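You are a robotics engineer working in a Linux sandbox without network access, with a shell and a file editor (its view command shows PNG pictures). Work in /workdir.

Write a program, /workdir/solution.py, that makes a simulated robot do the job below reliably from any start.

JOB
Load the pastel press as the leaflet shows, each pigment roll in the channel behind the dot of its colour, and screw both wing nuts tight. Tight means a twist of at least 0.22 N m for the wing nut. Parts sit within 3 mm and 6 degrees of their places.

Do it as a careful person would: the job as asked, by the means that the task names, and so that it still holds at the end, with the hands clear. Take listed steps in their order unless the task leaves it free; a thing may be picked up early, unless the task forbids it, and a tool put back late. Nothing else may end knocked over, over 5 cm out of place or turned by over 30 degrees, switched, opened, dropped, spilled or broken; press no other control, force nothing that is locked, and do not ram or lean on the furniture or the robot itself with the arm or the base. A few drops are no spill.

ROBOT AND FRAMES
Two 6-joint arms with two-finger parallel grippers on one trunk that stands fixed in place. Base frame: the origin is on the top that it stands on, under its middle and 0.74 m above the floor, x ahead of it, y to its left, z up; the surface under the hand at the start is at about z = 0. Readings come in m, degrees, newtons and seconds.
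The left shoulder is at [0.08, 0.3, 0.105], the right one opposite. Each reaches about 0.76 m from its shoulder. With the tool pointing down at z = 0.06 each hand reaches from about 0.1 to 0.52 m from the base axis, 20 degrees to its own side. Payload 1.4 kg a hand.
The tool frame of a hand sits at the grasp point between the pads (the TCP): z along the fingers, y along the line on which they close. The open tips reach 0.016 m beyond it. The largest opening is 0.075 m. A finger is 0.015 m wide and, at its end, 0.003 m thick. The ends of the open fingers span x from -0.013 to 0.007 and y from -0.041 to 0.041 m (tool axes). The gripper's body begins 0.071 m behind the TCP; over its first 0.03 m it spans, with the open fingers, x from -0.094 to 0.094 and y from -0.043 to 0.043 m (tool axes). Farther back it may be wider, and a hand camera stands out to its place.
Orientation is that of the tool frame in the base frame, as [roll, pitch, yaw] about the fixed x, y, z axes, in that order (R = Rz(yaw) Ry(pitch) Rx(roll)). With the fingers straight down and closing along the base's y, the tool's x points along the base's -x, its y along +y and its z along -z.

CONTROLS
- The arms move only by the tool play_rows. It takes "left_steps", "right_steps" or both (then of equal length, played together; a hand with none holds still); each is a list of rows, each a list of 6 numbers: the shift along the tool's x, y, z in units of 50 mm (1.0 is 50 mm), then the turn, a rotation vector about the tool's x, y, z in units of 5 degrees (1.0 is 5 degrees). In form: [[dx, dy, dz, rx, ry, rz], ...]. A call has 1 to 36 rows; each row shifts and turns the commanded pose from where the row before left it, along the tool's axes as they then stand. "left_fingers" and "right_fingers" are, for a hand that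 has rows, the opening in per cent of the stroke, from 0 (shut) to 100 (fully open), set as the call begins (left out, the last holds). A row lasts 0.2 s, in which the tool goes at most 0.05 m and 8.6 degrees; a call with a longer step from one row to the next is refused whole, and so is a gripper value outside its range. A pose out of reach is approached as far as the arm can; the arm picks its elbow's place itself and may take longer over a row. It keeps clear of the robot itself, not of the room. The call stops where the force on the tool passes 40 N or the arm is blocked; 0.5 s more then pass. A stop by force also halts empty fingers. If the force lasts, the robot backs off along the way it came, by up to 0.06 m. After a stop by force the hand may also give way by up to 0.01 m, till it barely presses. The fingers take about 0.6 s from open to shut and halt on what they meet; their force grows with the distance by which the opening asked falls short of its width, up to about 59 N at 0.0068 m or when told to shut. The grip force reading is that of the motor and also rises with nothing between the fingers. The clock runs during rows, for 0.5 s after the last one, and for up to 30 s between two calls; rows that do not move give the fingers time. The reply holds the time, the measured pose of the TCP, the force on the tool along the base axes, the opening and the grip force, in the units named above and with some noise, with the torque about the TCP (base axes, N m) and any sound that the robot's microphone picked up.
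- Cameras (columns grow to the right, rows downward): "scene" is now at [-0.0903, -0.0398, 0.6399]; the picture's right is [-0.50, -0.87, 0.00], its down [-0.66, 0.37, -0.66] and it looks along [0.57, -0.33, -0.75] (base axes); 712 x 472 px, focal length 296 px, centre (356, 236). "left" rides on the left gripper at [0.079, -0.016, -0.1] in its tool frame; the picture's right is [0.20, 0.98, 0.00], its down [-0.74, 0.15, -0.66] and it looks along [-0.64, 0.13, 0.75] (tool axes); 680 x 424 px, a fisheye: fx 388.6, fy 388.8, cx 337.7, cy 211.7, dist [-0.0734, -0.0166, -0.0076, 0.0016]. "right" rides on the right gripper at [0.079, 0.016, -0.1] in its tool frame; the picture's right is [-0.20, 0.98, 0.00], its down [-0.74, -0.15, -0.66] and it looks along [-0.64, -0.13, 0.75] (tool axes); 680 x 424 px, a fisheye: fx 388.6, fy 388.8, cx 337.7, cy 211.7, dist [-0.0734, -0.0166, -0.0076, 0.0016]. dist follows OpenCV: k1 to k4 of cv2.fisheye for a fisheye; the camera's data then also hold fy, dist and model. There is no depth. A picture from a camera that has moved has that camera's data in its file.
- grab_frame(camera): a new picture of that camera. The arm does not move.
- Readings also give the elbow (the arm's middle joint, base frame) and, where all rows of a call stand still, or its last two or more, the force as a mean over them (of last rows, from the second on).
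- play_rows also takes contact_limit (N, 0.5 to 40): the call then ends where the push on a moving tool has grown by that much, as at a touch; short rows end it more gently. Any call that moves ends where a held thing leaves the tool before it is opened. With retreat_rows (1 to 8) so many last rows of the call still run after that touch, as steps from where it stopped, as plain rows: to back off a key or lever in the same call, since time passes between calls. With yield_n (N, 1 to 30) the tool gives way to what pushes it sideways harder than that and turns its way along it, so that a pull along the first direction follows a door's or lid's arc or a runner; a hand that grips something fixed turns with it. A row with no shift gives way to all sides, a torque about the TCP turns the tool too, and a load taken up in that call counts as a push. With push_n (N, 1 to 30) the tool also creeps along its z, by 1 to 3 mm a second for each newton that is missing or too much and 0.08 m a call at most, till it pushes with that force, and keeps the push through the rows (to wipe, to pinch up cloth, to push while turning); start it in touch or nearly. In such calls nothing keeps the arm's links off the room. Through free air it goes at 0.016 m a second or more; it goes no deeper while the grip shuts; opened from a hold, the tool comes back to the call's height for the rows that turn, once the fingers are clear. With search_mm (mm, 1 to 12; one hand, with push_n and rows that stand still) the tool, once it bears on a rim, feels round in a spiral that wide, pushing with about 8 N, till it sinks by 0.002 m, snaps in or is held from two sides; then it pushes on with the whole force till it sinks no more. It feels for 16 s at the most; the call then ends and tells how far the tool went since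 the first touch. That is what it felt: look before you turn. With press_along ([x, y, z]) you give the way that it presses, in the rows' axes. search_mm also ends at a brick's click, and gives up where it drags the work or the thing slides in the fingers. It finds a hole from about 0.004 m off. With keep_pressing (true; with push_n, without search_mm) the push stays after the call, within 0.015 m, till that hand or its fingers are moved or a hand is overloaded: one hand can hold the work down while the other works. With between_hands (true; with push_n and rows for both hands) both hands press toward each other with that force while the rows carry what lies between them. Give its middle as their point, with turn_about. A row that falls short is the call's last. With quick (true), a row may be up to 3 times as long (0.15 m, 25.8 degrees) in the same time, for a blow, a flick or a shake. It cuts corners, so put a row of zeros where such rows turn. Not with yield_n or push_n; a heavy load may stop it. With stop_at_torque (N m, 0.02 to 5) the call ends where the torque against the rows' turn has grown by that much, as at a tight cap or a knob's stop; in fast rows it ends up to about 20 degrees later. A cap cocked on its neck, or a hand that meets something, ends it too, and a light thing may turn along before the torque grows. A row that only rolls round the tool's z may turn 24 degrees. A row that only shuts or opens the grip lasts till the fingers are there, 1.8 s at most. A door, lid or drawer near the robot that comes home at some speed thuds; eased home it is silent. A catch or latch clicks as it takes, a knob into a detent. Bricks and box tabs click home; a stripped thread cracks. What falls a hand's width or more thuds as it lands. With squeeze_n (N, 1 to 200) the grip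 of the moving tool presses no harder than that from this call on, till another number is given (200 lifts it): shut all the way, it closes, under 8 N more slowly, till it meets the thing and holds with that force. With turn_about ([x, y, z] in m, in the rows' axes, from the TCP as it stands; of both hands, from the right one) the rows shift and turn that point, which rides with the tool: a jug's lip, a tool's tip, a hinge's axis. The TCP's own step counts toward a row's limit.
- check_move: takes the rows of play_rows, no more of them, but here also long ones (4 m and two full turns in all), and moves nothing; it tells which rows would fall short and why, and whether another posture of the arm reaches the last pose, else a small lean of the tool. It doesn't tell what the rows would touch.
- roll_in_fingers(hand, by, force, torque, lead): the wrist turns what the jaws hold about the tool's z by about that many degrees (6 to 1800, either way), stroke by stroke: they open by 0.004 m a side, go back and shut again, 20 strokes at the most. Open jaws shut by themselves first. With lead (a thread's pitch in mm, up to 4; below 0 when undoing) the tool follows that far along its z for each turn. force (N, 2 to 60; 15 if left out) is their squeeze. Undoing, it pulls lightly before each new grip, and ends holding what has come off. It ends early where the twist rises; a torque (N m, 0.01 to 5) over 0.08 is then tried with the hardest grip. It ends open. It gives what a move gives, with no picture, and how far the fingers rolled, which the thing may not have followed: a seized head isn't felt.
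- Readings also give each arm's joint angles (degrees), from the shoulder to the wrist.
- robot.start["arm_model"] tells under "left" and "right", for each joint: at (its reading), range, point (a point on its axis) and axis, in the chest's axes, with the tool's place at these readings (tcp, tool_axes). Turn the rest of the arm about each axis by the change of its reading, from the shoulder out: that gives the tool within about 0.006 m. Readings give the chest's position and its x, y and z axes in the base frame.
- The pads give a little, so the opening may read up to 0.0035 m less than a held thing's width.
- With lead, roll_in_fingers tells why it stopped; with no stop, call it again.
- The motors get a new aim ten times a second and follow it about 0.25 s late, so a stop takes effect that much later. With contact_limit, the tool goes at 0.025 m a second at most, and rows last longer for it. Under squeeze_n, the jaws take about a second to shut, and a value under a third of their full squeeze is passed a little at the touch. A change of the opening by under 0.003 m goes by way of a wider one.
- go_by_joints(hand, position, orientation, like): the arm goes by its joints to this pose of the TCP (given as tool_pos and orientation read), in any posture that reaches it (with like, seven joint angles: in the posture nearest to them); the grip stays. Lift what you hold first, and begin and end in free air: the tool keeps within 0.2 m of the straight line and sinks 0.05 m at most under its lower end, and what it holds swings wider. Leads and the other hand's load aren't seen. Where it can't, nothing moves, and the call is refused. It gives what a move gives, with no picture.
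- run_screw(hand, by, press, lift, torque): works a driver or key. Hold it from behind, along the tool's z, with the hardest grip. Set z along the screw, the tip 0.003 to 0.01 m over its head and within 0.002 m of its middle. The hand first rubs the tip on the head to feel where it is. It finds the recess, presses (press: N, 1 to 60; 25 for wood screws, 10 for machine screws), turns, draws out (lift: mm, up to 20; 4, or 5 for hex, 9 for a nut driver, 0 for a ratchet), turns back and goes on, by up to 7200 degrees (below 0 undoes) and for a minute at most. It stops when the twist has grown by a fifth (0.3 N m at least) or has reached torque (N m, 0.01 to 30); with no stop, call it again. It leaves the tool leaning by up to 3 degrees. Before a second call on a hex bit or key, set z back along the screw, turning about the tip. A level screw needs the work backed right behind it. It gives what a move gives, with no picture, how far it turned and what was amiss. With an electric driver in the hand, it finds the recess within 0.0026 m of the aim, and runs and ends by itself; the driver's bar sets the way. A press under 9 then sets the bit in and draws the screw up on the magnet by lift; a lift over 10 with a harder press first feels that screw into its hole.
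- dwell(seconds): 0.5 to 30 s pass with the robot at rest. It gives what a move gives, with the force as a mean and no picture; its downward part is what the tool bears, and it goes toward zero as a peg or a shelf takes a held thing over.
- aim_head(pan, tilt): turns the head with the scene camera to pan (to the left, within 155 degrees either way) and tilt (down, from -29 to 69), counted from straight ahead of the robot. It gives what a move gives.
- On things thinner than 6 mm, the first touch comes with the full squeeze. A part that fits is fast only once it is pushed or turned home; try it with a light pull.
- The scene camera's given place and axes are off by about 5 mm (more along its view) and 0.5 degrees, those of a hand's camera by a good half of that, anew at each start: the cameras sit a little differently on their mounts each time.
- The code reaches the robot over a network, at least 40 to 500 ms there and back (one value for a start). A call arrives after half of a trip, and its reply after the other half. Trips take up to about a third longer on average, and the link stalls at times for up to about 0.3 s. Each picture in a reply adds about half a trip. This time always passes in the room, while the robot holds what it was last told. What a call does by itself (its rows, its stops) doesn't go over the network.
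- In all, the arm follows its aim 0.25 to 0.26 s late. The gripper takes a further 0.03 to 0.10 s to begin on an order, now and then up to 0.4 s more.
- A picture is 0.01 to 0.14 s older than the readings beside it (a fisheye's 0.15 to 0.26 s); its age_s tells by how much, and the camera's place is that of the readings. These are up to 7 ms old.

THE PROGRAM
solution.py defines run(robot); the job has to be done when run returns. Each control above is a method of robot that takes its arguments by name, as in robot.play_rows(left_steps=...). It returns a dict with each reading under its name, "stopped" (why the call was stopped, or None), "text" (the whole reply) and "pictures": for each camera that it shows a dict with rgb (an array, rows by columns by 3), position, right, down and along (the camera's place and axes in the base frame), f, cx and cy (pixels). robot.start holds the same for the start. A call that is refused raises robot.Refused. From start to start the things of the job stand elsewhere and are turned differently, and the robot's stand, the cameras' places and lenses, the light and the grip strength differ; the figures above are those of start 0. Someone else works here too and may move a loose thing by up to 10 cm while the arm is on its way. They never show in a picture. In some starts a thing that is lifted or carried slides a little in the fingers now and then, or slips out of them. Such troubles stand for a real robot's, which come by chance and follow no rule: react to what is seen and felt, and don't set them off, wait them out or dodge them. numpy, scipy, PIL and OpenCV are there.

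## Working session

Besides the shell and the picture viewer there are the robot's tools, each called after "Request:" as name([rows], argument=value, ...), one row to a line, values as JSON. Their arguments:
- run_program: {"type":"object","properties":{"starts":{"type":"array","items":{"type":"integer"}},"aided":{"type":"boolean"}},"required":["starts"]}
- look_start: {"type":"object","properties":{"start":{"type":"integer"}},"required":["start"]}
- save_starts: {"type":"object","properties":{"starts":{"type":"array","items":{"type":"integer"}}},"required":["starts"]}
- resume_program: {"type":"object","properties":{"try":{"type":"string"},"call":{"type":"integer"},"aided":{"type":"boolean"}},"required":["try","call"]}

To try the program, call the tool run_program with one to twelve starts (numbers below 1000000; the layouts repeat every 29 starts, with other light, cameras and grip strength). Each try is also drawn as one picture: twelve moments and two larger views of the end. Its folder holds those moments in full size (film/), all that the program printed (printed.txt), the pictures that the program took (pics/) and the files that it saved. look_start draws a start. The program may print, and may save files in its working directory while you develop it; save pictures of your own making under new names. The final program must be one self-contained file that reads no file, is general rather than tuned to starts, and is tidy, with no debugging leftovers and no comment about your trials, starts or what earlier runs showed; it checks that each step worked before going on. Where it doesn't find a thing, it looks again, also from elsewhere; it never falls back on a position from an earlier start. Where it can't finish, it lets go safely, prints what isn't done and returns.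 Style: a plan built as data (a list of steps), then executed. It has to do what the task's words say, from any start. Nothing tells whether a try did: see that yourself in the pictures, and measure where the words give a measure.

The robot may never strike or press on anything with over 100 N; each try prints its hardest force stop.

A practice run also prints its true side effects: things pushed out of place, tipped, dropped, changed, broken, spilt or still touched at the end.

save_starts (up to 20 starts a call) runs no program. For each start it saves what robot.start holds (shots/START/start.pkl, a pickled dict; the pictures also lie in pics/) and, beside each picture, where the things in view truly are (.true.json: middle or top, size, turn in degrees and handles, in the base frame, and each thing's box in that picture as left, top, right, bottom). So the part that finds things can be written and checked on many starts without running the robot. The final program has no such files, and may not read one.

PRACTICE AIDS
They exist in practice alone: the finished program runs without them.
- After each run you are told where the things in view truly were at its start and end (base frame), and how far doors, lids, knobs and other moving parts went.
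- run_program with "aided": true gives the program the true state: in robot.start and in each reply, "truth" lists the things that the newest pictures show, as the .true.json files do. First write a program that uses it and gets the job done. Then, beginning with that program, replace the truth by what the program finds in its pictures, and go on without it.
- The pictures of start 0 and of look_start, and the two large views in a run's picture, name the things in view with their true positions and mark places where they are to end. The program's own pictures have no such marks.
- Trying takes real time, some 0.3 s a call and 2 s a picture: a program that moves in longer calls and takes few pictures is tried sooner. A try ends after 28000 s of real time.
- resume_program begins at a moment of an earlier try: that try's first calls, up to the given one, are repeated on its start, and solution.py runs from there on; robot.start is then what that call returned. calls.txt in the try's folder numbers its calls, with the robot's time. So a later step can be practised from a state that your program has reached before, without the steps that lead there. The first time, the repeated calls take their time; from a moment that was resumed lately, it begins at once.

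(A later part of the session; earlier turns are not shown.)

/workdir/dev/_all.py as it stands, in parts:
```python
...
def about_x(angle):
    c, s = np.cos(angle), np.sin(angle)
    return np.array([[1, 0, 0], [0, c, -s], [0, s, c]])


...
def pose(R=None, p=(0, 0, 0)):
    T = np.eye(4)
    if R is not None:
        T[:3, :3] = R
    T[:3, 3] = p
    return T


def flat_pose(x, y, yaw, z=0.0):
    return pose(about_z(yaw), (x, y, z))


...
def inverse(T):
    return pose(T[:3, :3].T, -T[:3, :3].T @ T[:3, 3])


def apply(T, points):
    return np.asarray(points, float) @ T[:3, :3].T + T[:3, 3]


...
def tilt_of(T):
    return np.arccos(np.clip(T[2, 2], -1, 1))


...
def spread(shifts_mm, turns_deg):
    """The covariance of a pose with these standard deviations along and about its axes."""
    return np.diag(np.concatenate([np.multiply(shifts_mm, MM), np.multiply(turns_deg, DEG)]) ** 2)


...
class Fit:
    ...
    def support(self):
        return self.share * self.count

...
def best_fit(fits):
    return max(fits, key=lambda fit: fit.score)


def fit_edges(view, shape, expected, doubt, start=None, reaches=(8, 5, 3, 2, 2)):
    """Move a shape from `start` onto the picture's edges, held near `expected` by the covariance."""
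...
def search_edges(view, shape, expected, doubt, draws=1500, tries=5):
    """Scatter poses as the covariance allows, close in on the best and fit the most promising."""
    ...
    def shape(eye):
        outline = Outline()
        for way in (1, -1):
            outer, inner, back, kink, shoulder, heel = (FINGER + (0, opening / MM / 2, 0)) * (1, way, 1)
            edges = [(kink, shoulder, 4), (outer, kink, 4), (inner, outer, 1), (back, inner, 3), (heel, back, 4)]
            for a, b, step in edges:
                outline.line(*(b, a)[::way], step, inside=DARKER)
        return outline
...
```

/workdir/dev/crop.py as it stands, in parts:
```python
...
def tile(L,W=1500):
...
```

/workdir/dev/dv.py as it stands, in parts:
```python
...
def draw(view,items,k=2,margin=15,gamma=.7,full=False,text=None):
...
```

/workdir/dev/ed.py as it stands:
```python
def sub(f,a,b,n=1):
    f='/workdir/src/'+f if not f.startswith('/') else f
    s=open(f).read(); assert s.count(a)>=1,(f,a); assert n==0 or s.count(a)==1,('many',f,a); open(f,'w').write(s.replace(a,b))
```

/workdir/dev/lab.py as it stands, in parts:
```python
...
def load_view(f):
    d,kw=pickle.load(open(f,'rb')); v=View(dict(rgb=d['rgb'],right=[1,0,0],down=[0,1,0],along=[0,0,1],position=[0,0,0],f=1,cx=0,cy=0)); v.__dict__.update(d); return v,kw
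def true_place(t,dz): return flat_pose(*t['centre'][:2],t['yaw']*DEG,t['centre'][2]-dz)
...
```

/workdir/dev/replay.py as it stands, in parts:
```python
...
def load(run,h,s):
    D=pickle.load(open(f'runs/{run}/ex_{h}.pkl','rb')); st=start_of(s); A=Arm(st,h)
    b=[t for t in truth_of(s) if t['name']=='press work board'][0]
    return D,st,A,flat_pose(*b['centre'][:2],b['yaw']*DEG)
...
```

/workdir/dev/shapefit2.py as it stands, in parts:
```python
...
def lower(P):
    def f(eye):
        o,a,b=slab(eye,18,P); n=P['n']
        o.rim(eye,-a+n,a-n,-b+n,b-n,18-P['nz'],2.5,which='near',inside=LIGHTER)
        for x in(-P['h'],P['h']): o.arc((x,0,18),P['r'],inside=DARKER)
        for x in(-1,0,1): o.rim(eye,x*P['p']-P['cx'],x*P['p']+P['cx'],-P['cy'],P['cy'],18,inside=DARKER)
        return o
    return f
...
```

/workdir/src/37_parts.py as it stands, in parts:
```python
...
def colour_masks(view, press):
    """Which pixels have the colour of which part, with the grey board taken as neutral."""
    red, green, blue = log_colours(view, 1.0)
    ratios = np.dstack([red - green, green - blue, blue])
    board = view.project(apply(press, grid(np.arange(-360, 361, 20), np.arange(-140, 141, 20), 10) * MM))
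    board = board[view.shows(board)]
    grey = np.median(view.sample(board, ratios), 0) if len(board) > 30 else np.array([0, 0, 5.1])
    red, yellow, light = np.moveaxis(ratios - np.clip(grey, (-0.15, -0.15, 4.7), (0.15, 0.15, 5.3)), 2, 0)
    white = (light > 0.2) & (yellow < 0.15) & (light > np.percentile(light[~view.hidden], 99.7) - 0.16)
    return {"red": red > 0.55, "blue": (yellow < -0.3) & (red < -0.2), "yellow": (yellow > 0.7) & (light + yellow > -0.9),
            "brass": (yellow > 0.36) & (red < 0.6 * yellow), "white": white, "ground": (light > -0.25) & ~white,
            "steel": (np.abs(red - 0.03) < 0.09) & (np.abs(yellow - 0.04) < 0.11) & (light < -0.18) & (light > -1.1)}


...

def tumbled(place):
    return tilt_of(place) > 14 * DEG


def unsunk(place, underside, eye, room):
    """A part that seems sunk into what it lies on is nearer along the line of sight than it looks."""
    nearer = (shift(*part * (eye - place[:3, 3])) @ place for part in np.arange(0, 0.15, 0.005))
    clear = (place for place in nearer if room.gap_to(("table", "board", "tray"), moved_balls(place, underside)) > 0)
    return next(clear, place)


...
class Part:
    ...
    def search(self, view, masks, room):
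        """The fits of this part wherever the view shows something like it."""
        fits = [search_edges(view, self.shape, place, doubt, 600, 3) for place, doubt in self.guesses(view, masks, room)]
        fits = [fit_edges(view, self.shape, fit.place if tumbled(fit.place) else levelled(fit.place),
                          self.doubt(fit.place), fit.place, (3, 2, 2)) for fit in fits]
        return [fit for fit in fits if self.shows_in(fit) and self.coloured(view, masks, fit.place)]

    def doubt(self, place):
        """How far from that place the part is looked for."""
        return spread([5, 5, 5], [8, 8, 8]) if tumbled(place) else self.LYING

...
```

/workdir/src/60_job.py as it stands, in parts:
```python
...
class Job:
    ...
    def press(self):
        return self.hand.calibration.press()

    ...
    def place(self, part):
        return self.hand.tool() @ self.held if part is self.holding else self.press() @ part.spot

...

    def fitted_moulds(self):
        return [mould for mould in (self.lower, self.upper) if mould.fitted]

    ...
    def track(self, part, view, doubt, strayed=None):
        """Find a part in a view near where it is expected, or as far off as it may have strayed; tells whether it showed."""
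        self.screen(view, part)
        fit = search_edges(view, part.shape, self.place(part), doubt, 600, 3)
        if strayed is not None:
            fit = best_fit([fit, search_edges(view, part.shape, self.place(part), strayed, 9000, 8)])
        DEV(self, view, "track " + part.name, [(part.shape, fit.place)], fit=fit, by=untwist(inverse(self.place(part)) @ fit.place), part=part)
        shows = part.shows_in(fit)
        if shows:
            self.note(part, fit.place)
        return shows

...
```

View /workdir/v/a.png

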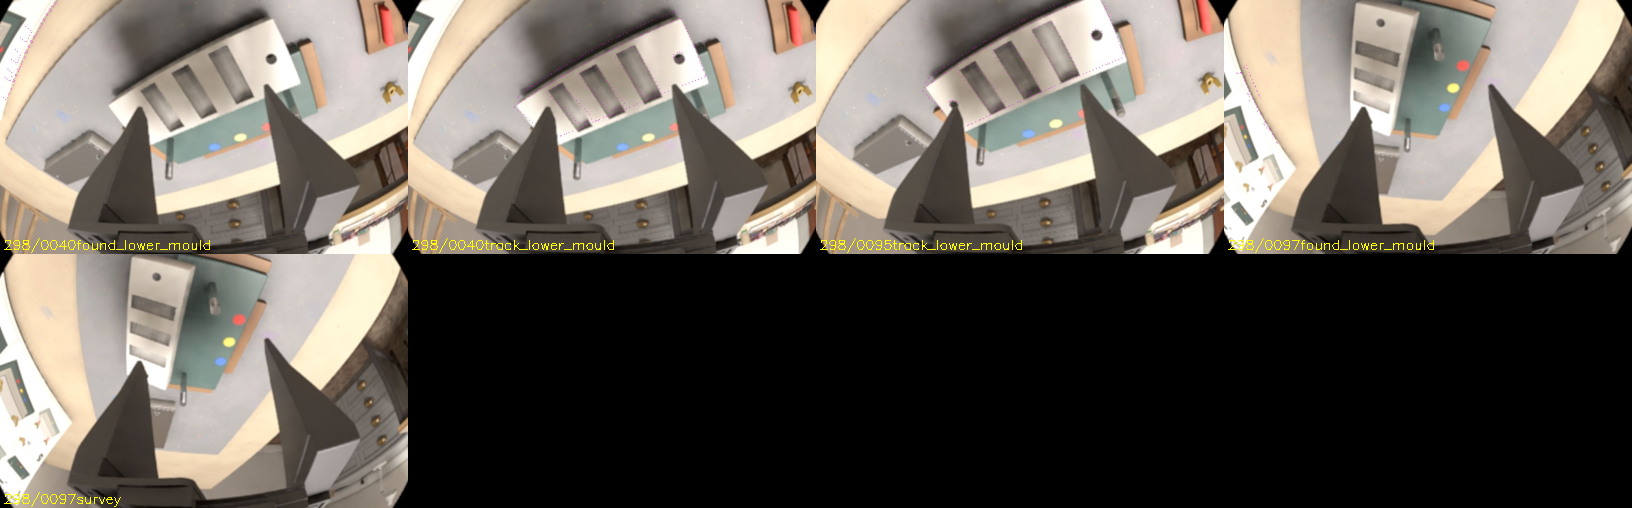

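```bash
cd /workdir; sed -n 1,100p src/20_view.py; cat dev/dv.py; grep -n "colour_masks" src/*.py
```

```text
# -------------------------------------------------------------------------------------- vision

class View:
    """One picture with its lens, the camera's pose and a mask of what the robot hides."""

    def __init__(self, picture):
        self.rgb = np.asarray(picture["rgb"])
        self.height, self.width = self.rgb.shape[:2]
        axes = np.array([picture["right"], picture["down"], picture["along"]]).T
        self.read_pose = pose(squared_up(axes), picture["position"])
        self.pose = self.read_pose
        self.focal = np.array([picture["f"], picture.get("fy", picture["f"])])
        self.centre = np.array([picture["cx"], picture["cy"]])
        self.lens = picture.get("dist")
        self.hidden = np.zeros((self.height, self.width), bool)
        self.blocks = []
        red, green, blue = np.moveaxis(self.rgb.astype(np.float32), 2, 0)
        self.channels = np.dstack([red + green + blue, 4 * (red - green), 1.5 * (red + green) - 3 * blue])

    def _bent(self, angle):
        square, k = angle * angle, self.lens
        return angle * (1 + square * (k[0] + square * (k[1] + square * (k[2] + square * k[3]))))

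    def pixels(self, points):
        """Where points, given in the camera's axes, show in the picture."""
        p = np.asarray(points, float)
        if self.lens is None:
            return p[..., :2] / np.maximum(p[..., 2:], 1e-3) * self.focal + self.centre
        radius = np.hypot(p[..., 0], p[..., 1]) + 1e-12
        angle = np.minimum(np.arctan2(radius, p[..., 2]), 1.25)
        return p[..., :2] * (self._bent(angle) / radius)[..., None] * self.focal + self.centre

    def project(self, points):
        return self.pixels(apply(inverse(self.pose), points))

    def rays(self, pixels):
        """The directions of pixels, in the camera's axes."""
        m = (np.asarray(pixels, float) - self.centre) / self.focal
        if self.lens is None:
            return unit(np.concatenate([m, np.ones_like(m[..., :1])], -1))
        radius, table = np.linalg.norm(m, axis=-1) + 1e-12, np.linspace(0, 1.25, 400)
        angle = np.interp(radius, self._bent(table), table)
        return np.concatenate([m * (np.sin(angle) / radius)[..., None], np.cos(angle)[..., None]], -1)

    def on_plane(self, pixels, height):
        ray = self.rays(pixels) @ self.pose[:3, :3].T
        return self.pose[:3, 3] + ray * (height - self.pose[2, 3]) / np.minimum(ray[..., 2:], -1e-3)

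    def shows(self, pixels, border=3):
        u, v = pixels[..., 0], pixels[..., 1]
        inside = (u > border) & (u < self.width - 1 - border) & (v > border) & (v < self.height - 1 - border)
        rows = np.clip(np.rint(v), 0, self.height - 1).astype(int)
        columns = np.clip(np.rint(u), 0, self.width - 1).astype(int)
        return inside & ~self.hidden[rows, columns]

    def sample(self, pixels, image=None, smooth=cv2.INTER_LINEAR):
        image = self.channels if image is None else image
        grid = np.asarray(pixels, np.float32).reshape(len(pixels), -1, 2)
        found = cv2.remap(image, grid, None, smooth, borderMode=cv2.BORDER_REPLICATE)
        return found.reshape(pixels.shape[:-1] + image.shape[2:])

    def nearest_edges(self, pixels, normals, reach, signs):
        """For each pixel, the offset along its normal of the best edge near it, and its contrast."""
        steps = np.arange(-reach - 1.5, reach + 1.51, 0.5)
        tangents = normals[:, ::-1] * (1, -1)
        grid = (pixels[:, None, None] + steps[:, None, None] * normals[:, None, None]
                + np.array([-1.0, 0.0, 1.0])[:, None] * tangents[:, None, None])
        profile = self.sample(grid, smooth=cv2.INTER_CUBIC).mean(2)
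        profile /= (profile[..., 0].mean(1) + 30)[:, None, None]
        slope, steps = (profile[:, 4:] - profile[:, :-4]) / 2, steps[2:-2]
        signed = np.maximum(np.einsum("nsc,nc->ns", slope, signs), 0)
        size = np.where(signs.any(1)[:, None], signed, np.linalg.norm(slope, axis=2))
        peaks = (size[:, 1:-1] > size[:, :-2]) & (size[:, 1:-1] >= size[:, 2:])
        merit = np.sqrt(size[:, 1:-1]) * peaks * np.exp(-2 * (steps[1:-1] / reach) ** 2)
        n, k = np.arange(len(pixels)), merit.argmax(1) + 1
        before, top, after = size[n, k - 1], size[n, k], size[n, k + 1]
        nudge = np.clip((before - after) / np.minimum(before - 2 * top + after, -1e-9), -1, 1)
        return steps[k] + nudge / 4, top * (merit.max(1) > 0)

    @cached_property
    def edge_distances(self):
        """For each of eight directions, every pixel's distance from an edge that runs that way."""
        soft = cv2.GaussianBlur(self.channels, (0, 0), 1.0)
        light = soft[..., :1] + 30
        dx, dy = (cv2.Sobel(soft, cv2.CV_32F, *order, scale=0.125) / light for order in ((1, 0), (0, 1)))
        angle = np.arctan2(2 * (dx * dy).sum(2), (dx * dx - dy * dy).sum(2)) / 2
        size = np.sqrt((dx * dx + dy * dy).sum(2)) * 1000
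        edges = cv2.Canny((size * np.cos(angle)).astype(np.int16), (size * np.sin(angle)).astype(np.int16),
                          15, 35, L2gradient=True) > 0
        near = [edges & ~self.hidden & (np.abs(wrap(angle - k * np.pi / 8, np.pi)) < 20 * DEG) for k in range(8)]
        return np.dstack([cv2.distanceTransform((~m).astype(np.uint8), cv2.DIST_L2, 3) for m in near])


class Outline:
    """Points on the edges of a thing, in mm and in its own axes, as seen from one place.

    `inside` gives the colour change expected on stepping across an edge to its left as seen from
    the camera, in the view's three channels; without it any change will do.
    """

"""dev helpers"""
import sys,glob,pickle,json,os
sys.path.insert(0,'/workdir/dev')
from crop import crop,tile
def source(): return ''.join(open(f).read() for f in sorted(glob.glob('/workdir/src/*.py')))
exec(compile(source(),'/workdir/dev/_all.py','exec'))
open('/workdir/dev/_all.py','w').write(source())
def DEV(*a,**k): pass
np.set_printoptions(suppress=True,linewidth=200,precision=2)
def draw(view,items,k=2,margin=15,gamma=.7,full=False,text=None):
    im=cv2.resize((255*(view.rgb[...,::-1]/255.)**gamma).astype(np.uint8),None,fx=k,fy=k,interpolation=cv2.INTER_CUBIC); A=[]
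    for (shape,place),col in zip(items,[(255,0,255),(0,255,0),(0,128,255),(255,255,0)]*5):
        _,uv,_,_=seen_edges(view,shape,place); A.append(uv)
        for u in uv: cv2.circle(im,tuple(((u+.5)*k).astype(int)),1,col,-1)
    uv=np.vstack(A) if A else []
    if not full and len(uv):
        lo=(np.clip(uv.min(0)-margin,0,[view.width,view.height])*k).astype(int); hi=(np.clip(uv.max(0)+margin,0,[view.width,view.height])*k).astype(int)
        im=im[lo[1]:hi[1],lo[0]:hi[0]].copy()
    if text: cv2.putText(im,text,(3,13),0,0.45,(0,255,255),1)
    return im
def start_of(s): return pickle.load(open(f'/workdir/shots/{s}/start.pkl','rb'))
def truth_of(s):
    T={}
    for c in ['scene','left','right']:
        for t in json.load(open(f'/workdir/shots/{s}/pics/000_{c}.true.json'))['things']: T[(t['name'],tuple(t['centre']))]=t
    return list(T.values())
def six(T): u=untwist(T); return np.r_[u[:3]/MM,u[3:]/DEG]
src/37_parts.py:3:def colour_masks(view, press):
src/65_parts.py:36:            masks = colour_masks(view, job.press())
src/65_parts.py:65:            job.discover(part, view, colour_masks(view, job.press()))
src/80_nuts.py:76:            DEV(job, view, "is on stud", [(nut_outline, fit.place)], fit=fit, z=fit.place[2, 3] / MM, brass=nut.coloured(view, colour_masks(view, job.press()), fit.place))
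src/80_nuts.py:77:            if nut.shows_in(fit) and nut.coloured(view, colour_masks(view, job.press()), fit.place):
```

```bash
cd /workdir; cat src/70_moulds.py src/90_plan.py
```

```text
# -------------------------------------------------------------------------------------- moulds

SHUT_TIP = np.vstack([FINGER, FINGER * (1, -1, 1)])[[0, 2, 3, 5, 6, 8, 9, 11]] * MM
MOULD_RIM = np.pad(np.vstack([grid(np.linspace(-83, 83, 12), (-29, 29), 4), grid((-83, 83), (-10, 10), 4)]) * MM, ((0, 0), (0, 1)))
PULL_STEP = 10 * MM
WALL_DEPTH = 11 * MM                                    # a fingertip that pushes is this far below the mould's top
SLACK = 6 * MM                                          # and goes about this far before the mould follows
HOOK_PRESS = {"hole": 6.5, "channel": 3.0, "wall": 0}   # N
PECKS = np.array([(0, 0), (0, 0), (1.4, 0), (-1.4, 0), (0, 1.4), (0, -1.4), (2.6, 0), (-2.6, 0)]) * MM   # tries at a stud


def facing_out(hand, place):
    """A part's place, turned end for end if that makes its x axis point away from the arm's foot."""
    return place @ flat_pose(0, 0, np.pi * (np.cos(yaw_of(place) - hand.bearing(place[:3, 3])) < 0))


def mould_grasps(job, mould):
    """The tool poses, in the mould's axes, with which the arm can set it on the studs; the best first."""
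    hand, grasps = job.hand, []
    seat = facing_out(hand, raised(job.press(), mould.seat))
    for along, lean in grid((-30, -15, 0), np.arange(5, 50, 5), 0)[:, :2]:
        grasp = shift(along * MM) @ tips_down(lean * DEG, 3.5 * MM)
        if all(hand.gap(raised(seat, rise) @ grasp, OPEN, LEAFLET + (mould.name,)) > 0
               for rise in (0, STUD_TOP + 18 * MM - mould.seat)):
            grasps.append((abs(lean - 27) + abs(along + 15) / 3, len(grasps), grasp))
    return [grasp for _, _, grasp in sorted(grasps)]


def has_room(hand, mould, target, give_way):
    """Whether the open hand has room at a mould, if the leaflet may have to give way that far."""
    return hand.gap(target, OPEN, (mould.name,)) > -give_way and hand.gap(target, OPEN, LEAFLET + (mould.name,)) > 0


def grasp_for(job, mould, place, grasps, give_way):
    """The first of the grasps that the arm can take, and lift from, with the mould at that place."""
    hand, place = job.hand, facing_out(job.hand, place)
    for grasp in grasps:
        further = shift(*about_z(hand.bearing(place[:3, 3])) @ (6 * MM, 0, 45 * MM))
        if hand.reach(further @ place @ grasp) is not None and has_room(hand, mould, place @ grasp, give_way):
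            return grasp


def end_pinch(job, mould, place, least_gap, give_way):
    """The firmest grip on the near end of a mould at that place, if the leaflet may have to give way that far."""
    hand, place = job.hand, facing_out(job.hand, place)
    further = shift(*about_z(hand.bearing(place[:3, 3])) @ (3 * MM, 0, 15 * MM))
    for inward, depth in ((25, 13), (12, 10), (7, 7)):
        for askew in np.array([0, -11, 11, -22, 22]) * DEG:
            astride = flat_pose((inward - 83 + 29 * abs(np.tan(askew))) * MM, 0, askew, mould.height - depth * MM)
            grasps = [astride @ tips_down(lean, 0) for lean in np.arange(30, 58, 2.5) * DEG]
            if hand.reach(further @ place @ grasps[-1]) is not None:
                grasp = next(grasp for grasp in grasps if hand.reach(further @ place @ grasp) is not None)
                if (hand.grasp_gap(place @ grasp, OPEN, LEAFLET + (mould.name,)) > least_gap
                        and hand.gap(place @ grasp, OPEN, (mould.name,)) > -give_way):
                    return grasp


def handy_place(job, mould, pinch, grasps, give_way):
    """A free place on the board where a pinched mould can be set down and then grasped properly."""
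    hand, options = job.hand, []
    for point in apply(job.press(), grid(np.arange(-340, 341, 20), np.arange(-120, 121, 20), BOARD_TOP / MM) * MM):
        out = np.linalg.norm(point[:2] - hand.arm.foot)
        for turn in np.arange(-45, 46, 15) * DEG if 0.4 < out < 0.66 else ():
            place = flat_pose(*point[:2], hand.bearing(point) + turn, BOARD_TOP)
            room = job.room.gap(moved_balls(place, MOULD_RIM), ("table", "board", mould.name))
            way = np.linalg.norm(point - job.place(mould)[:3, 3])
            if room > 10 * MM:
                options.append((min(room, 25 * MM) - 0.05 * way - 0.01 * abs(turn) - 0.2 * max(0, out - 0.58), len(options), place))
    for play in (0, give_way, np.inf):
        for _, _, place in sorted(options, reverse=True):
            if (has_room(hand, mould, raised(place, 2 * MM) @ pinch, play)
                    and surely(hand, place, lambda near: grasp_for(job, mould, near, grasps[::2], play))):
                return place
    raise Trouble(f"there is no room for the {mould.name}")


def surely(hand, place, grip_at):
    """Whether there is a grip also if the mould comes to lie a little farther out and turned."""
    out = shift(*about_z(hand.bearing(place[:3, 3])) @ (10 * MM, 0, 0))
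    near_by = [out @ place @ flat_pose(0, 0, turn) for turn in (-7 * DEG, 7 * DEG)]
    return all(grip_at(near) is not None for near in (*near_by, place))


def carry_closer(job, mould, pinch, grasps, give_way):
    """Take a mould by its near end, where the fingers turn it square, and set it down within easy reach."""
    square = pose(about_z(-wrap(yaw_of(pinch), np.pi)) @ pinch[:3, :3], pinch[:3, 3] * (1, 0, 1))
    hand, place = job.hand, handy_place(job, mould, square, grasps, give_way)
    make_way(job, [job.place(mould) @ pinch, place @ square])
    DEV(job, None, "carry plan", lean=180 - tilt_of(pinch) / DEG, at=pinch[:3, 3] / MM, askew=wrap(yaw_of(pinch), np.pi) / DEG, to=place[:2, 3])
    pick(job, mould, lambda lying: lying @ pinch, (40 * MM, 20 * MM), mould.JAWS)
    job.hold(mould, inverse(square))
    hand.go(raised(place @ square, 35 * MM), margin=25 * MM)
    DEV(job, hand.look(), "carried", [(mould.shape, job.place(mould))])
    hand.move(raised(place @ square, -2 * MM), 4 * MM, free=False)
    let_go(job, OPEN)
    job.note(mould, place)


@cache
def tip_section(lean, roll, height):
    """The lowest corner of the shut fingers, and the level cut through them that far above it."""
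    corners = SHUT_TIP @ pointing(0, lean, roll).T
    lowest = corners[corners[:, 2].argmin()]
    heights = corners[:, 2] - lowest[2] - height
    low, high = np.nonzero((heights[:, None] < 0) & (heights > 0))
    return lowest, corners[low] + (corners[high] - corners[low]) * (heights[low] / (heights[low] - heights[high]))[:, None]


def hook_pose(hand, place, hook, axes, clear=0.0):
    """The shut fingers at a hook of a mould, or that far clear of it; `axes`: turn from the bearing, lean and roll."""
    point, out = apply(place, hook.point), place[:3, :3] @ hook.out
    heading = hand.bearing(point) + axes[0]
    if hook.kind == "wall":
        tip, section = tip_section(*axes[1:].round(3), WALL_DEPTH)
        clear += max(0, *(tip - section) @ about_z(-heading) @ out)
        point = point - WALL_DEPTH * UP
    else:
        section = tip_section(*axes[1:].round(3), 2.5 * MM)[1]
        tip = np.append(cv2.minEnclosingCircle((section[:, :2] / MM).astype(np.float32))[0], section[0, 2] / MM) * MM
    return pose(pointing(heading, *axes[1:]), point + clear * out - about_z(heading) @ tip)


def hook_axes(hand, place, hook, options):
    """Of some ways of holding the tool at a hook, the best for being plain and having room."""
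    strains, best = np.abs(options - (0, 35 * DEG, 0)) @ (0.3, 2, 0.4) / DEG, (-np.inf, None)
    for strain, axes in zip(np.sort(strains), options[np.argsort(strains)]):
        if 28 - strain < best[0]:
            break
        room = hand.grasp_gap(hook_pose(hand, place, hook, axes, 7 * MM), 0, LEAFLET) / MM
        if room > 8 and 2 * min(room, 14) - strain > best[0]:
            best = (2 * min(room, 14) - strain, axes)
    return best[1]


def slip_risk(hand, place, hook, axes, way):
    """How likely the fingertip is to slide off as it draws that way; None if it cannot draw that way at all."""
    if hook.kind == "wall":
        return 0 if (place[:3, :3] @ hook.out) @ about_z(way)[:, 0] < -np.cos(25 * DEG) else None
    shallow = max(0, (axes[1] + 0.16 * abs(axes[2])) / DEG - 54)
    sideways = abs(wrap(way + np.pi - hand.bearing(apply(place, hook.point)) - axes[0])) / DEG
    return 0.5 + shallow / 8 + max(0, sideways - 35) / 15 if hook.kind == "hole" else shallow / 25


def dragged(place, point, direction):
    """Where a mould gets to as a point of it is drawn one step that way."""
    lever, step = place[:3, :3] @ (*point[:2], 0), about_z(direction) @ (PULL_STEP, 0, 0)
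    turn = cross(lever, step)[2] / (lever @ lever + (51 * MM) ** 2)
    return flat_pose(*(place[:3, 3] + lever + step)[:2], yaw_of(place) + turn, place[2, 3]) @ shift(-point[0], -point[1])


def awkwardness(hand, place):
    """How far out a mould lies, with what its lying crosswise costs in reach."""
    crosswise = abs(np.sin(yaw_of(place) - hand.bearing(place[:3, 3])))
    return np.linalg.norm(place[:2, 3] - hand.arm.foot) + 0.12 * crosswise ** 2


def plan_pull(job, mould, give_way):
    """Search for a way of drawing a mould to where it can be grasped, or at least nearer.

    A push on a wall may prepare a pull by a hole. Gives the first hook to use, and for each of its steps
    the place of the mould and the axes of the tool.
    """
    hand, to_press, lying = job.hand, inverse(job.press()), job.place(mould)
    on_table = lying[2, 3] < 3 * MM and tilt_of(lying) < 3 * DEG
    start = flat_pose(*lying[:2, 3], yaw_of(lying), 0 if on_table else BOARD_TOP)
    floor = ("table", mould.name) + (() if on_table else ("board",))
    least_gap = min(10 * MM, job.room.gap(moved_balls(start, MOULD_RIM), floor) - MM)

    def overhang(place, hook):
        loaded = [np.zeros(3)] + [hook.point] * (hook.kind != "wall")
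        return 0 if on_table else max(-15 * MM, *(beyond_board(apply(to_press @ place, point)) for point in loaded))

    def slides(place, hook):
        return job.room.gap(moved_balls(place, MOULD_RIM), floor) > least_gap and overhang(place, hook) <= overhang(start, hook) + MM

    def grip_at(place):
        return end_pinch(job, mould, place, 5 * MM, give_way)
    ways = grid(np.arange(-30, 31, 15), np.arange(30, 76, 5), (0, -20, 20, -35, 35, -50, 50, -65, 65, -80, 80)) * DEG
    changes, order = grid((0, -5, 5), (0, -2.5, 2.5), (0, -8, 8)) * DEG, count()
    queue, best, seen = [], (awkwardness(hand, start) - 15 * MM, None, None), set()

    def offer(cost, place, *rest):
        heappush(queue, (cost + awkwardness(hand, place), next(order), cost, place, *rest))

    def offer_hooks(cost, place, hooks, earlier):
        for hook in hooks:
            for side in (-1, 1):
                offer(cost, place, hook, None, ways[side * ways[:, 2] >= 0], (), earlier)
    offer_hooks(0, start, mould.hooks, None)
    while queue and len(seen) < 3000:
        _, _, cost, place, hook, direction, options, steps, earlier = heappop(queue)
        grain = 8 if steps else 16
        cell = (hook, grain, options[:, 2].mean() > 0, *np.rint(np.append(place[:2, 3] / MM, yaw_of(place) / DEG) / grain))
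        if cell in seen:
            continue
        seen.add(cell)
        job.room.put(mould.name, place, mould.low, mould.high)
        axes = hook_axes(hand, place, hook, options) if slides(place, hook) else None
        if axes is None:
            continue
        steps = (*steps, (place, axes))
        if len(steps) > 2 and surely(hand, place, grip_at):
            best = (0, *(earlier or (hook, steps)))
            break
        best = min(best, (awkwardness(hand, place) + cost / 10, *(earlier or (hook, steps))), key=lambda option: option[0])
        if hook.kind == "wall" and len(steps) > 2:
            holes = [other for other in mould.hooks if other.kind == "hole"]
            nearest = min(holes, key=lambda hole: np.linalg.norm(apply(place, hole.point)[:2] - hand.arm.foot))
            offer_hooks(cost + PULL_STEP, place, [nearest], (hook, steps))
        for way in np.arange(0, 360, 22.5) * DEG if direction is None else direction + np.array([0, -22.5, 22.5]) * DEG:
            risk = slip_risk(hand, place, hook, axes, way)
            if risk is not None:
                spent = cost + PULL_STEP * (0.3 + 0.1 * (way != direction) + risk)
                offer(spent, dragged(place, hook.point, way), hook, way, axes + changes, steps, earlier)
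    job.furnish()
    if best[1] is None:
        raise Trouble(f"the {mould.name} is out of the arm's reach")
    DEV(job, None, "pull plan", seen=len(seen), solved=best[0] == 0, kind=best[1].kind, hook=np.divide(best[1].point, MM), axes=best[2][0][1] / DEG, steps=len(best[2]))
    return best[1:]


def pull_closer(job, mould, give_way):
    """Draw or push a mould a little way with a fingertip; a long pull would work the tip out of a hole."""
    hand = job.hand

    def ready(place):
        return hook_pose(hand, place, hook, steps[0][1], 8 * MM)
    for heights in ((40 * MM,), (24 * MM, 10 * MM)):
        hook, steps = plan_pull(job, mould, give_way)
        steps = steps[:6 if hook.kind == "hole" else 10]
        make_way(job, [hook_pose(hand, place, hook, axes) for place, axes in steps[::2]])
        close_in(job, mould, ready, heights, 0)
    points = np.array([apply(place, hook.point) for place, _ in steps])
    seen_at = shift(*apply(job.place(mould), hook.point) - points[0])
    poses = [hook_pose(hand, seen_at @ place, hook, axes) for place, axes in steps]
    tip, press = apply(inverse(poses[0]) @ seen_at, points[0]), HOOK_PRESS[hook.kind]
    hand.arrive(ready(seen_at @ steps[0][0]), 0.8 * MM, tip)
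    DEV(job, None, "over hole", miss=hand.miss(ready(seen_at @ steps[0][0]), tip))
    hand.move(poses[0], 2 * MM, free=False)
    if press:
        hand.bear(press * UP, tip)
        ahead = unit(poses[0][:3, 2] * (1, 1, 0))
        hand.run([hand.arm.solve(shift(*depth * MM * ahead) @ poses[0])[0] for depth in (1, 2, 3, 4)], free=False)
    DEV(job, hand.look(), "hooked", [(mould.shape, job.place(mould))], miss=hand.miss(poses[0], tip), F=hand.force())
    path = []
    for before, after, way in zip(poses, poses[1:], unit(np.diff(points, axis=0) * (1, 1, 0))):
        for part in (1 / 3, 2 / 3, 1):
            ramp = min(1, (len(path) + 1) / 5)
            q = hand.arm.solve(shift(*ramp * SLACK * (hook.kind == "wall") * way) @ between(before, after, part))[0]
            path.append(q + hand.give(q, ramp * 0.6 * (press + 7 * mould.mass) * way, tip))
    job.note(mould, steps[-1][0])
    with suppress(Stop):
        hand.run(path, free=False)
    DEV(job, hand.look(), "pulled", [(mould.shape, job.place(mould))], way=(points[-1] - points[0]) / MM, miss=hand.miss(poses[-1], tip), F=hand.force())
    let_go(job, 0)


def holes_off(job, mould, height):
    """How far each of a mould's holes is from its stud's axis at that height."""
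    holes = grid((-STUD_X, STUD_X), 0, 0)
    return apply(inverse(facing_out(job.hand, job.press())) @ facing_out(job.hand, job.place(mould)), holes) - holes - height * UP


def is_seated(job, mould):
    return np.abs(holes_off(job, mould, mould.seat)).max() < 4 * MM


def within_grasp(job, mould):
    """Pull and carry a mould till it can be grasped as the press needs; gives that grasp."""
    grasps = mould_grasps(job, mould)
    for brush in np.arange(1, 17) * 5 * MM:
        give_way = 0.75 * job.leaflet_play() + brush
        job.note(mould, facing_out(job.hand, job.place(mould)))
        for play in (0, give_way):
            grasp = grasp_for(job, mould, job.place(mould), grasps, play)
            if grasp is not None:
                return grasp
        pinch = end_pinch(job, mould, job.place(mould), 2 * MM, give_way)
        if pinch is None:
            pull_closer(job, mould, give_way)
        else:
            carry_closer(job, mould, pinch, grasps, give_way)
        locate(job, mould)
    raise Trouble(f"the {mould.name} cannot be brought within grasp")


def fit_mould(job, mould):
    """Pick up a mould and lower it over the studs."""
    locate(job, mould)
    if not is_seated(job, mould):
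        grasp = within_grasp(job, mould)
        make_way(job, [job.place(mould) @ grasp])
        pick(job, mould, lambda place: place @ grasp, (45 * MM, 22 * MM), mould.JAWS)
        set_on_studs(job, mould)
    job.note(mould, raised(job.press(), mould.seat))
    mould.fitted = True


def set_on_studs(job, mould):
    hand, as_picked = job.hand, job.held

    def at(height, aside=(0, 0)):
        return facing_out(hand, job.press()) @ shift(*aside, height) @ inverse(job.held)

    def measure(view):
        check_hold(job, view)
        if tilt_of(inverse(as_picked) @ job.held) > 5.5 * DEG:
            raise Trouble(f"the {mould.name} has turned in the fingers")
    measure(hand.look())
    beside = max((at(STUD_TOP + 18 * MM, (0, y)) for y in (-55 * MM, 55 * MM)), key=hand.gap)
    if hand.gap(beside) > 8 * MM:
        hand.go(beside, margin=15 * MM)
        measure(job.look())
    hand.go(at(STUD_TOP + 12 * MM), margin=15 * MM)
    measure(job.look())
    for aside in PECKS:
        for _ in range(3):
            hand.arrive(at(STUD_TOP + 3.5 * MM, aside), 0.6 * MM, job.held[:3, 3])
            measure(job.look())
            DEV(job, None, "over studs", off=holes_off(job, mould, STUD_TOP) / MM)
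            if np.abs(holes_off(job, mould, STUD_TOP)[:, :2] - aside).max() < 0.9 * MM:
                break
        hand.move(at(STUD_TOP - 14 * MM, aside), 2 * MM, free=False)
        DEV(job, None, "threading", off=holes_off(job, mould, STUD_TOP) / MM, F=hand.force())
        if holes_off(job, mould, STUD_TOP)[:, 2].max() < -6 * MM:
            break
        hand.move(at(STUD_TOP + 8 * MM), 3 * MM, free=False)
    else:
        raise Trouble(f"the {mould.name} does not go onto the studs")
    hand.move(at(mould.seat - 4 * MM), 3 * MM, free=False)
    DEV(job, None, "down", off=holes_off(job, mould, mould.seat) / MM, F=hand.force())
    let_go(job, OPEN, 45 * MM)
    job.note(mould, raised(job.press(), mould.seat))
    if not job.track(mould, job.look(), spread([2, 2, 4], [2, 2, 2])):
        raise Trouble(f"the {mould.name} does not show in the press")
    DEV(job, None, "seated", off=holes_off(job, mould, mould.seat) / MM)
    if not is_seated(job, mould):
        raise Trouble(f"the {mould.name} has not gone all the way down")


# ---------------------------------------------------------------------------------------- plan

ATTEMPTS = 8


def recover(job):
    """After a step has failed: put back what is still in the fingers, and draw the hand clear."""
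    hand, part = job.hand, job.holding
    if hand is None:
        return
    if job.still_holds():
        back = job.press() @ job.taken_at
        hand.move(hand.above(hand.tool(), 60 * MM), 6 * MM, free=False)
        hand.go(hand.above(back, 30 * MM), margin=15 * MM)
        hand.move(back, 4 * MM, free=False)
    elif part is not None:
        fallen = levelled(job.place(part))
        job.release()
        job.note(part, raised(fallen, BOARD_TOP - part.low[2] * MM - fallen[2, 3]))
    let_go(job, min(OPEN, max(hand.opening() + 15 * MM, ROUND_WINGS)), 45 * MM)


def park(job):
    job.hand.grip(OPEN)
    job.hand.run(job.hand.route(job.hand.lifted(job.hand.joints(), 0.22), 15 * MM))


def plan(job):
    first, second = job.nuts
    return [
        ("find the press", find_press),
        ("find the leaflet", locate_leaflet),
        ("calibrate the hand", calibrate),
        ("read the dots", read_dots),
        ("look over the parts", look_over),
        ("set the lower mould on the studs", fit_mould, job.lower),
        ("lay the first roll", lay_roll),
        ("lay the second roll", lay_roll),
        ("lay the third roll", lay_roll),
        ("check the rolls", check_rolls),
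        ("set the upper mould on the studs", fit_mould, job.upper),
        ("screw the far wing nut tight", fit_nut, first, True),
        ("screw the near wing nut tight", fit_nut, second, False),
        ("try the far wing nut again", fit_nut, first, True),
        ("try the near wing nut again", fit_nut, second, False),
        ("take the hand away", park),
    ]


def carry_out(job, name, step, *arguments):
    """Do one step, trying again after a failure; tells whether it worked."""
    for attempt in range(ATTEMPTS):
        job.attempt = attempt
        try:
            step(job, *arguments)
            return True
        except (Trouble, job.robot.Refused) as trouble:
            print(f"{name}: {trouble}")
            DEV(job, None, "TROUBLE", why=f"{name}: {trouble}")
        for _ in range(2):
            try:
                recover(job)
                break
            except (Trouble, job.robot.Refused) as trouble:
                print(f"while drawing back: {trouble}")
                DEV(job, None, "TROUBLE", why=f"recover: {trouble}")
    return False


def run(robot):
    job = Job(robot)
    steps = plan(job)
    for index, step in enumerate(steps):
        if not carry_out(job, *step):
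            print("Not done: " + "; ".join(name for name, *_ in steps[index:]))
            return
    print("The press is loaded and both wing nuts are tight.")
```

```bash
cd /workdir/dev; cat > t1.py <<'E'
from lab import *
job=pickle.load(open('/workdir/ck/298_s5.pkl','rb'))[2][0]
ims=[]
for n in ('0040','0095'):
    v,kw=load_view(f'/workdir/runs/052_start298/views/{n}.pkl')
    b=kw['truth']['press work board'][0]; C=kw['press']@inverse(flat_pose(*b['centre'][:2],b['yaw']*DEG)); t=kw['truth']['lower mould'][0]
    print(t)
    def err(f): return ((apply(C,t['centre'])-apply(f.place,job.lower.middle))/MM).round(1), round(tilt_of(f.place)/DEG,1), round(f.share,2), f.count
    P=true_place(t,t['size'][2]/2); P=C@P
    for D in (job.lower.LYING, spread([5,5,5],[8,8,8])):
        f=search_edges(v,lower_outline,P,D,600,3); print(n,err(f))
        f=search_edges(v,lower_outline,f.place,D,600,3); print(n,err(f))
    ims.append(draw(v,[(lower_outline,f.place)],k=2))
cv2.imwrite('/workdir/v/a.png',tile(ims,2) if 0 else np.vstack([cv2.resize(i,(900,int(900*i.shape[0]/i.shape[1]))) for i in ims]))
E
python t1.py
```

```text
{'name': 'lower mould', 'centre': [0.414, -0.294, 0.029], 'size': [0.166, 0.058, 0.018], 'yaw': 135.0, 'tilt': 19, 'foot_top_z': [0.011, 0.047]}
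0040 (array([ 0.6,  0.4, -1. ]), np.float64(17.6), 0.87, 284)
0040 (array([ 0.6,  0.4, -1. ]), np.float64(17.7), 0.87, 289)
0040 (array([ 0.6,  0.4, -1. ]), np.float64(17.7), 0.87, 286)
0040 (array([ 0.6,  0.4, -1. ]), np.float64(17.7), 0.87, 286)
{'name': 'lower mould', 'centre': [0.412, -0.288, 0.03], 'size': [0.166, 0.058, 0.018], 'yaw': 136.0, 'tilt': 19, 'foot_top_z': [0.012, 0.049]}
0095 (array([ 0.5,  0.4, -0.6]), np.float64(18.0), 0.85, 278)
0095 (array([ 0.6,  0.4, -0.7]), np.float64(18.7), 0.86, 262)
0095 (array([ 0.4,  0.4, -0.6]), np.float64(18.2), 0.85, 287)
0095 (array([ 0.5,  0.4, -0.6]), np.float64(18.4), 0.85, 276)
```

View /workdir/v/a.png

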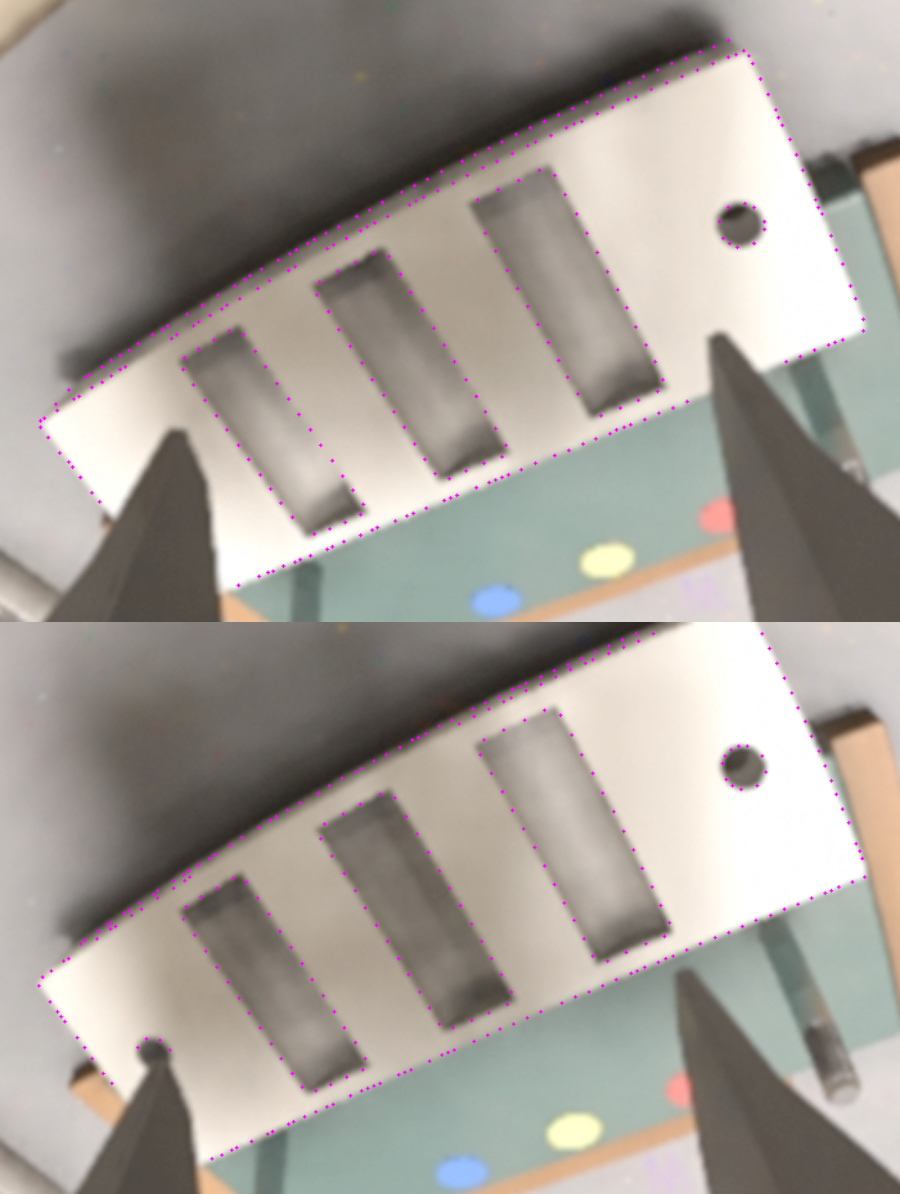

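```bash
cd /workdir; cat > /tmp/e.py <<'E'
from ed import sub
sub('37_parts.py','''def colour_masks(view, press):
    """Which pixels have the colour of which part, with the grey board taken as neutral."""
''','''def on_sheet(view, sheet):
    """Which pixels show the leaflet, or lie close to it."""
    into, coarse = inverse(sheet) @ view.pose, np.dstack(np.meshgrid(np.arange(0, view.width, 4), np.arange(0, view.height, 4)))
    rays = view.rays(coarse) @ into[:3, :3].T
    ranges = -into[2, 3] / (rays[..., 2] + 1e-9)
    x, y, _ = np.moveaxis(into[:3, 3] + ranges[..., None] * rays, 2, 0) / MM
    covered = (ranges > 0) & (np.abs(x) < 230) & (y > -10) & (y < SHEET_HEIGHT + 20)
    return cv2.resize(covered.astype(np.uint8), (view.width, view.height)) > 0


def colour_masks(view, press, sheet):
    """Which pixels have the colour of which part, with the grey board taken as neutral and the leaflet left out."""
''')
sub('37_parts.py','''    white = (light > 0.2) & (yellow < 0.15) & (light > np.percentile(light[~view.hidden], 99.7) - 0.16)
    return {"red": red > 0.55, "blue": (yellow < -0.3) & (red < -0.2), "yellow": (yellow > 0.7) & (light + yellow > -0.9),
            "brass": (yellow > 0.36) & (red < 0.6 * yellow), "white": white, "ground": (light > -0.25) & ~white,
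            "steel": (np.abs(red - 0.03) < 0.09) & (np.abs(yellow - 0.04) < 0.11) & (light < -0.18) & (light > -1.1)}
''','''    bench = ~on_sheet(view, sheet)
    white = (light > 0.2) & (yellow < 0.15) & (light > np.percentile((light * bench)[~view.hidden], 99.7) - 0.16)
    masks = {"red": red > 0.55, "blue": (yellow < -0.3) & (red < -0.2), "yellow": (yellow > 0.7) & (light + yellow > -0.9),
             "brass": (yellow > 0.36) & (red < 0.6 * yellow), "white": white,
             "steel": (np.abs(red - 0.03) < 0.09) & (np.abs(yellow - 0.04) < 0.11) & (light < -0.18) & (light > -1.1)}
    return {"ground": (light > -0.25) & ~white, **{colour: mask & bench for colour, mask in masks.items()}}
''')
sub('65_parts.py','colour_masks(view, job.press())','job.colours(view)',0)
sub('80_nuts.py','colour_masks(view, job.press())','job.colours(view)',0)
sub('60_job.py','''    def fitted_moulds(self):''','''    def colours(self, view):
        return colour_masks(view, self.press(), self.sheet())

    def fitted_moulds(self):''')
sub('60_job.py','''            fit = best_fit([fit, search_edges(view, part.shape, self.place(part), strayed, 9000, 8)])
''','''            fit = best_fit([fit, search_edges(view, part.shape, self.place(part), strayed, 9000, 8)])
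            fit = propped_up(view, part.shape, fit)
''')
sub('37_parts.py','''def unsunk(place''','''def propped_up(view, shape, fit):
    """Improve a middling fit, if it comes of the part's resting on something with one side."""
    for _ in range(2 * (fit.share < 0.7)):
        free = search_edges(view, shape, fit.place, ANY_TILT, 1500, 4)
        fit = free if free.share > fit.share + 0.1 and free.support() > fit.support() else fit
    return fit


def unsunk(place''')
sub('37_parts.py','''def tumbled(place):''','''ANY_TILT = spread([5, 5, 5], [8, 8, 8])


def tumbled(place):''')
sub('37_parts.py','return spread([5, 5, 5], [8, 8, 8]) if tumbled(place) else self.LYING','return ANY_TILT if tumbled(place) else self.LYING')
E
cp -r src dev/src_052b; PYTHONPATH=dev python /tmp/e.py
cd dev; cat > t2.py <<'E'
from lab import *
job=pickle.load(open('/workdir/ck/298_s5.pkl','rb'))[2][0]
ims=[]
for n in ('0040','0095','0097'):
    v,kw=load_view(f'/workdir/runs/052_start298/views/{n}.pkl')
    b=kw['truth']['press work board'][0]; C=kw['press']@inverse(flat_pose(*b['centre'][:2],b['yaw']*DEG)); t=kw['truth']['lower mould'][0]
    def err(f): return ((apply(C,t['centre'])-apply(f.place,job.lower.middle))/MM).round(1), round(tilt_of(f.place)/DEG,1), round(f.share,2), f.count
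    sheet=kw['press']@kw['leaflet']@pose(about_x(SHEET_SLANT))
    m=colour_masks(v,kw['press'],sheet)
    job.lower.upset=True
    print(n,[err(f) for f in job.lower.search(v,m,job.room)])
    if n=='0095':
        f=fit_edges(v,lower_outline,kw['items'][0],job.lower.LYING); print(err(f),err(propped_up(v,lower_outline,f)))
    im=v.rgb[...,::-1].copy(); im[m['white']]=(0,0,255); im[on_sheet(v,sheet)]//=2; ims.append(im)
cv2.imwrite('/workdir/v/a.png',np.hstack(ims))
E
python t2.py
```

```text
0040 []
0095 []
(array([2.5, 2.4, 0.4]), np.float64(5.9), 0.41, 298) (array([ 0.6,  0.4, -0.7]), np.float64(18.8), 0.85, 261)
0097 []
```

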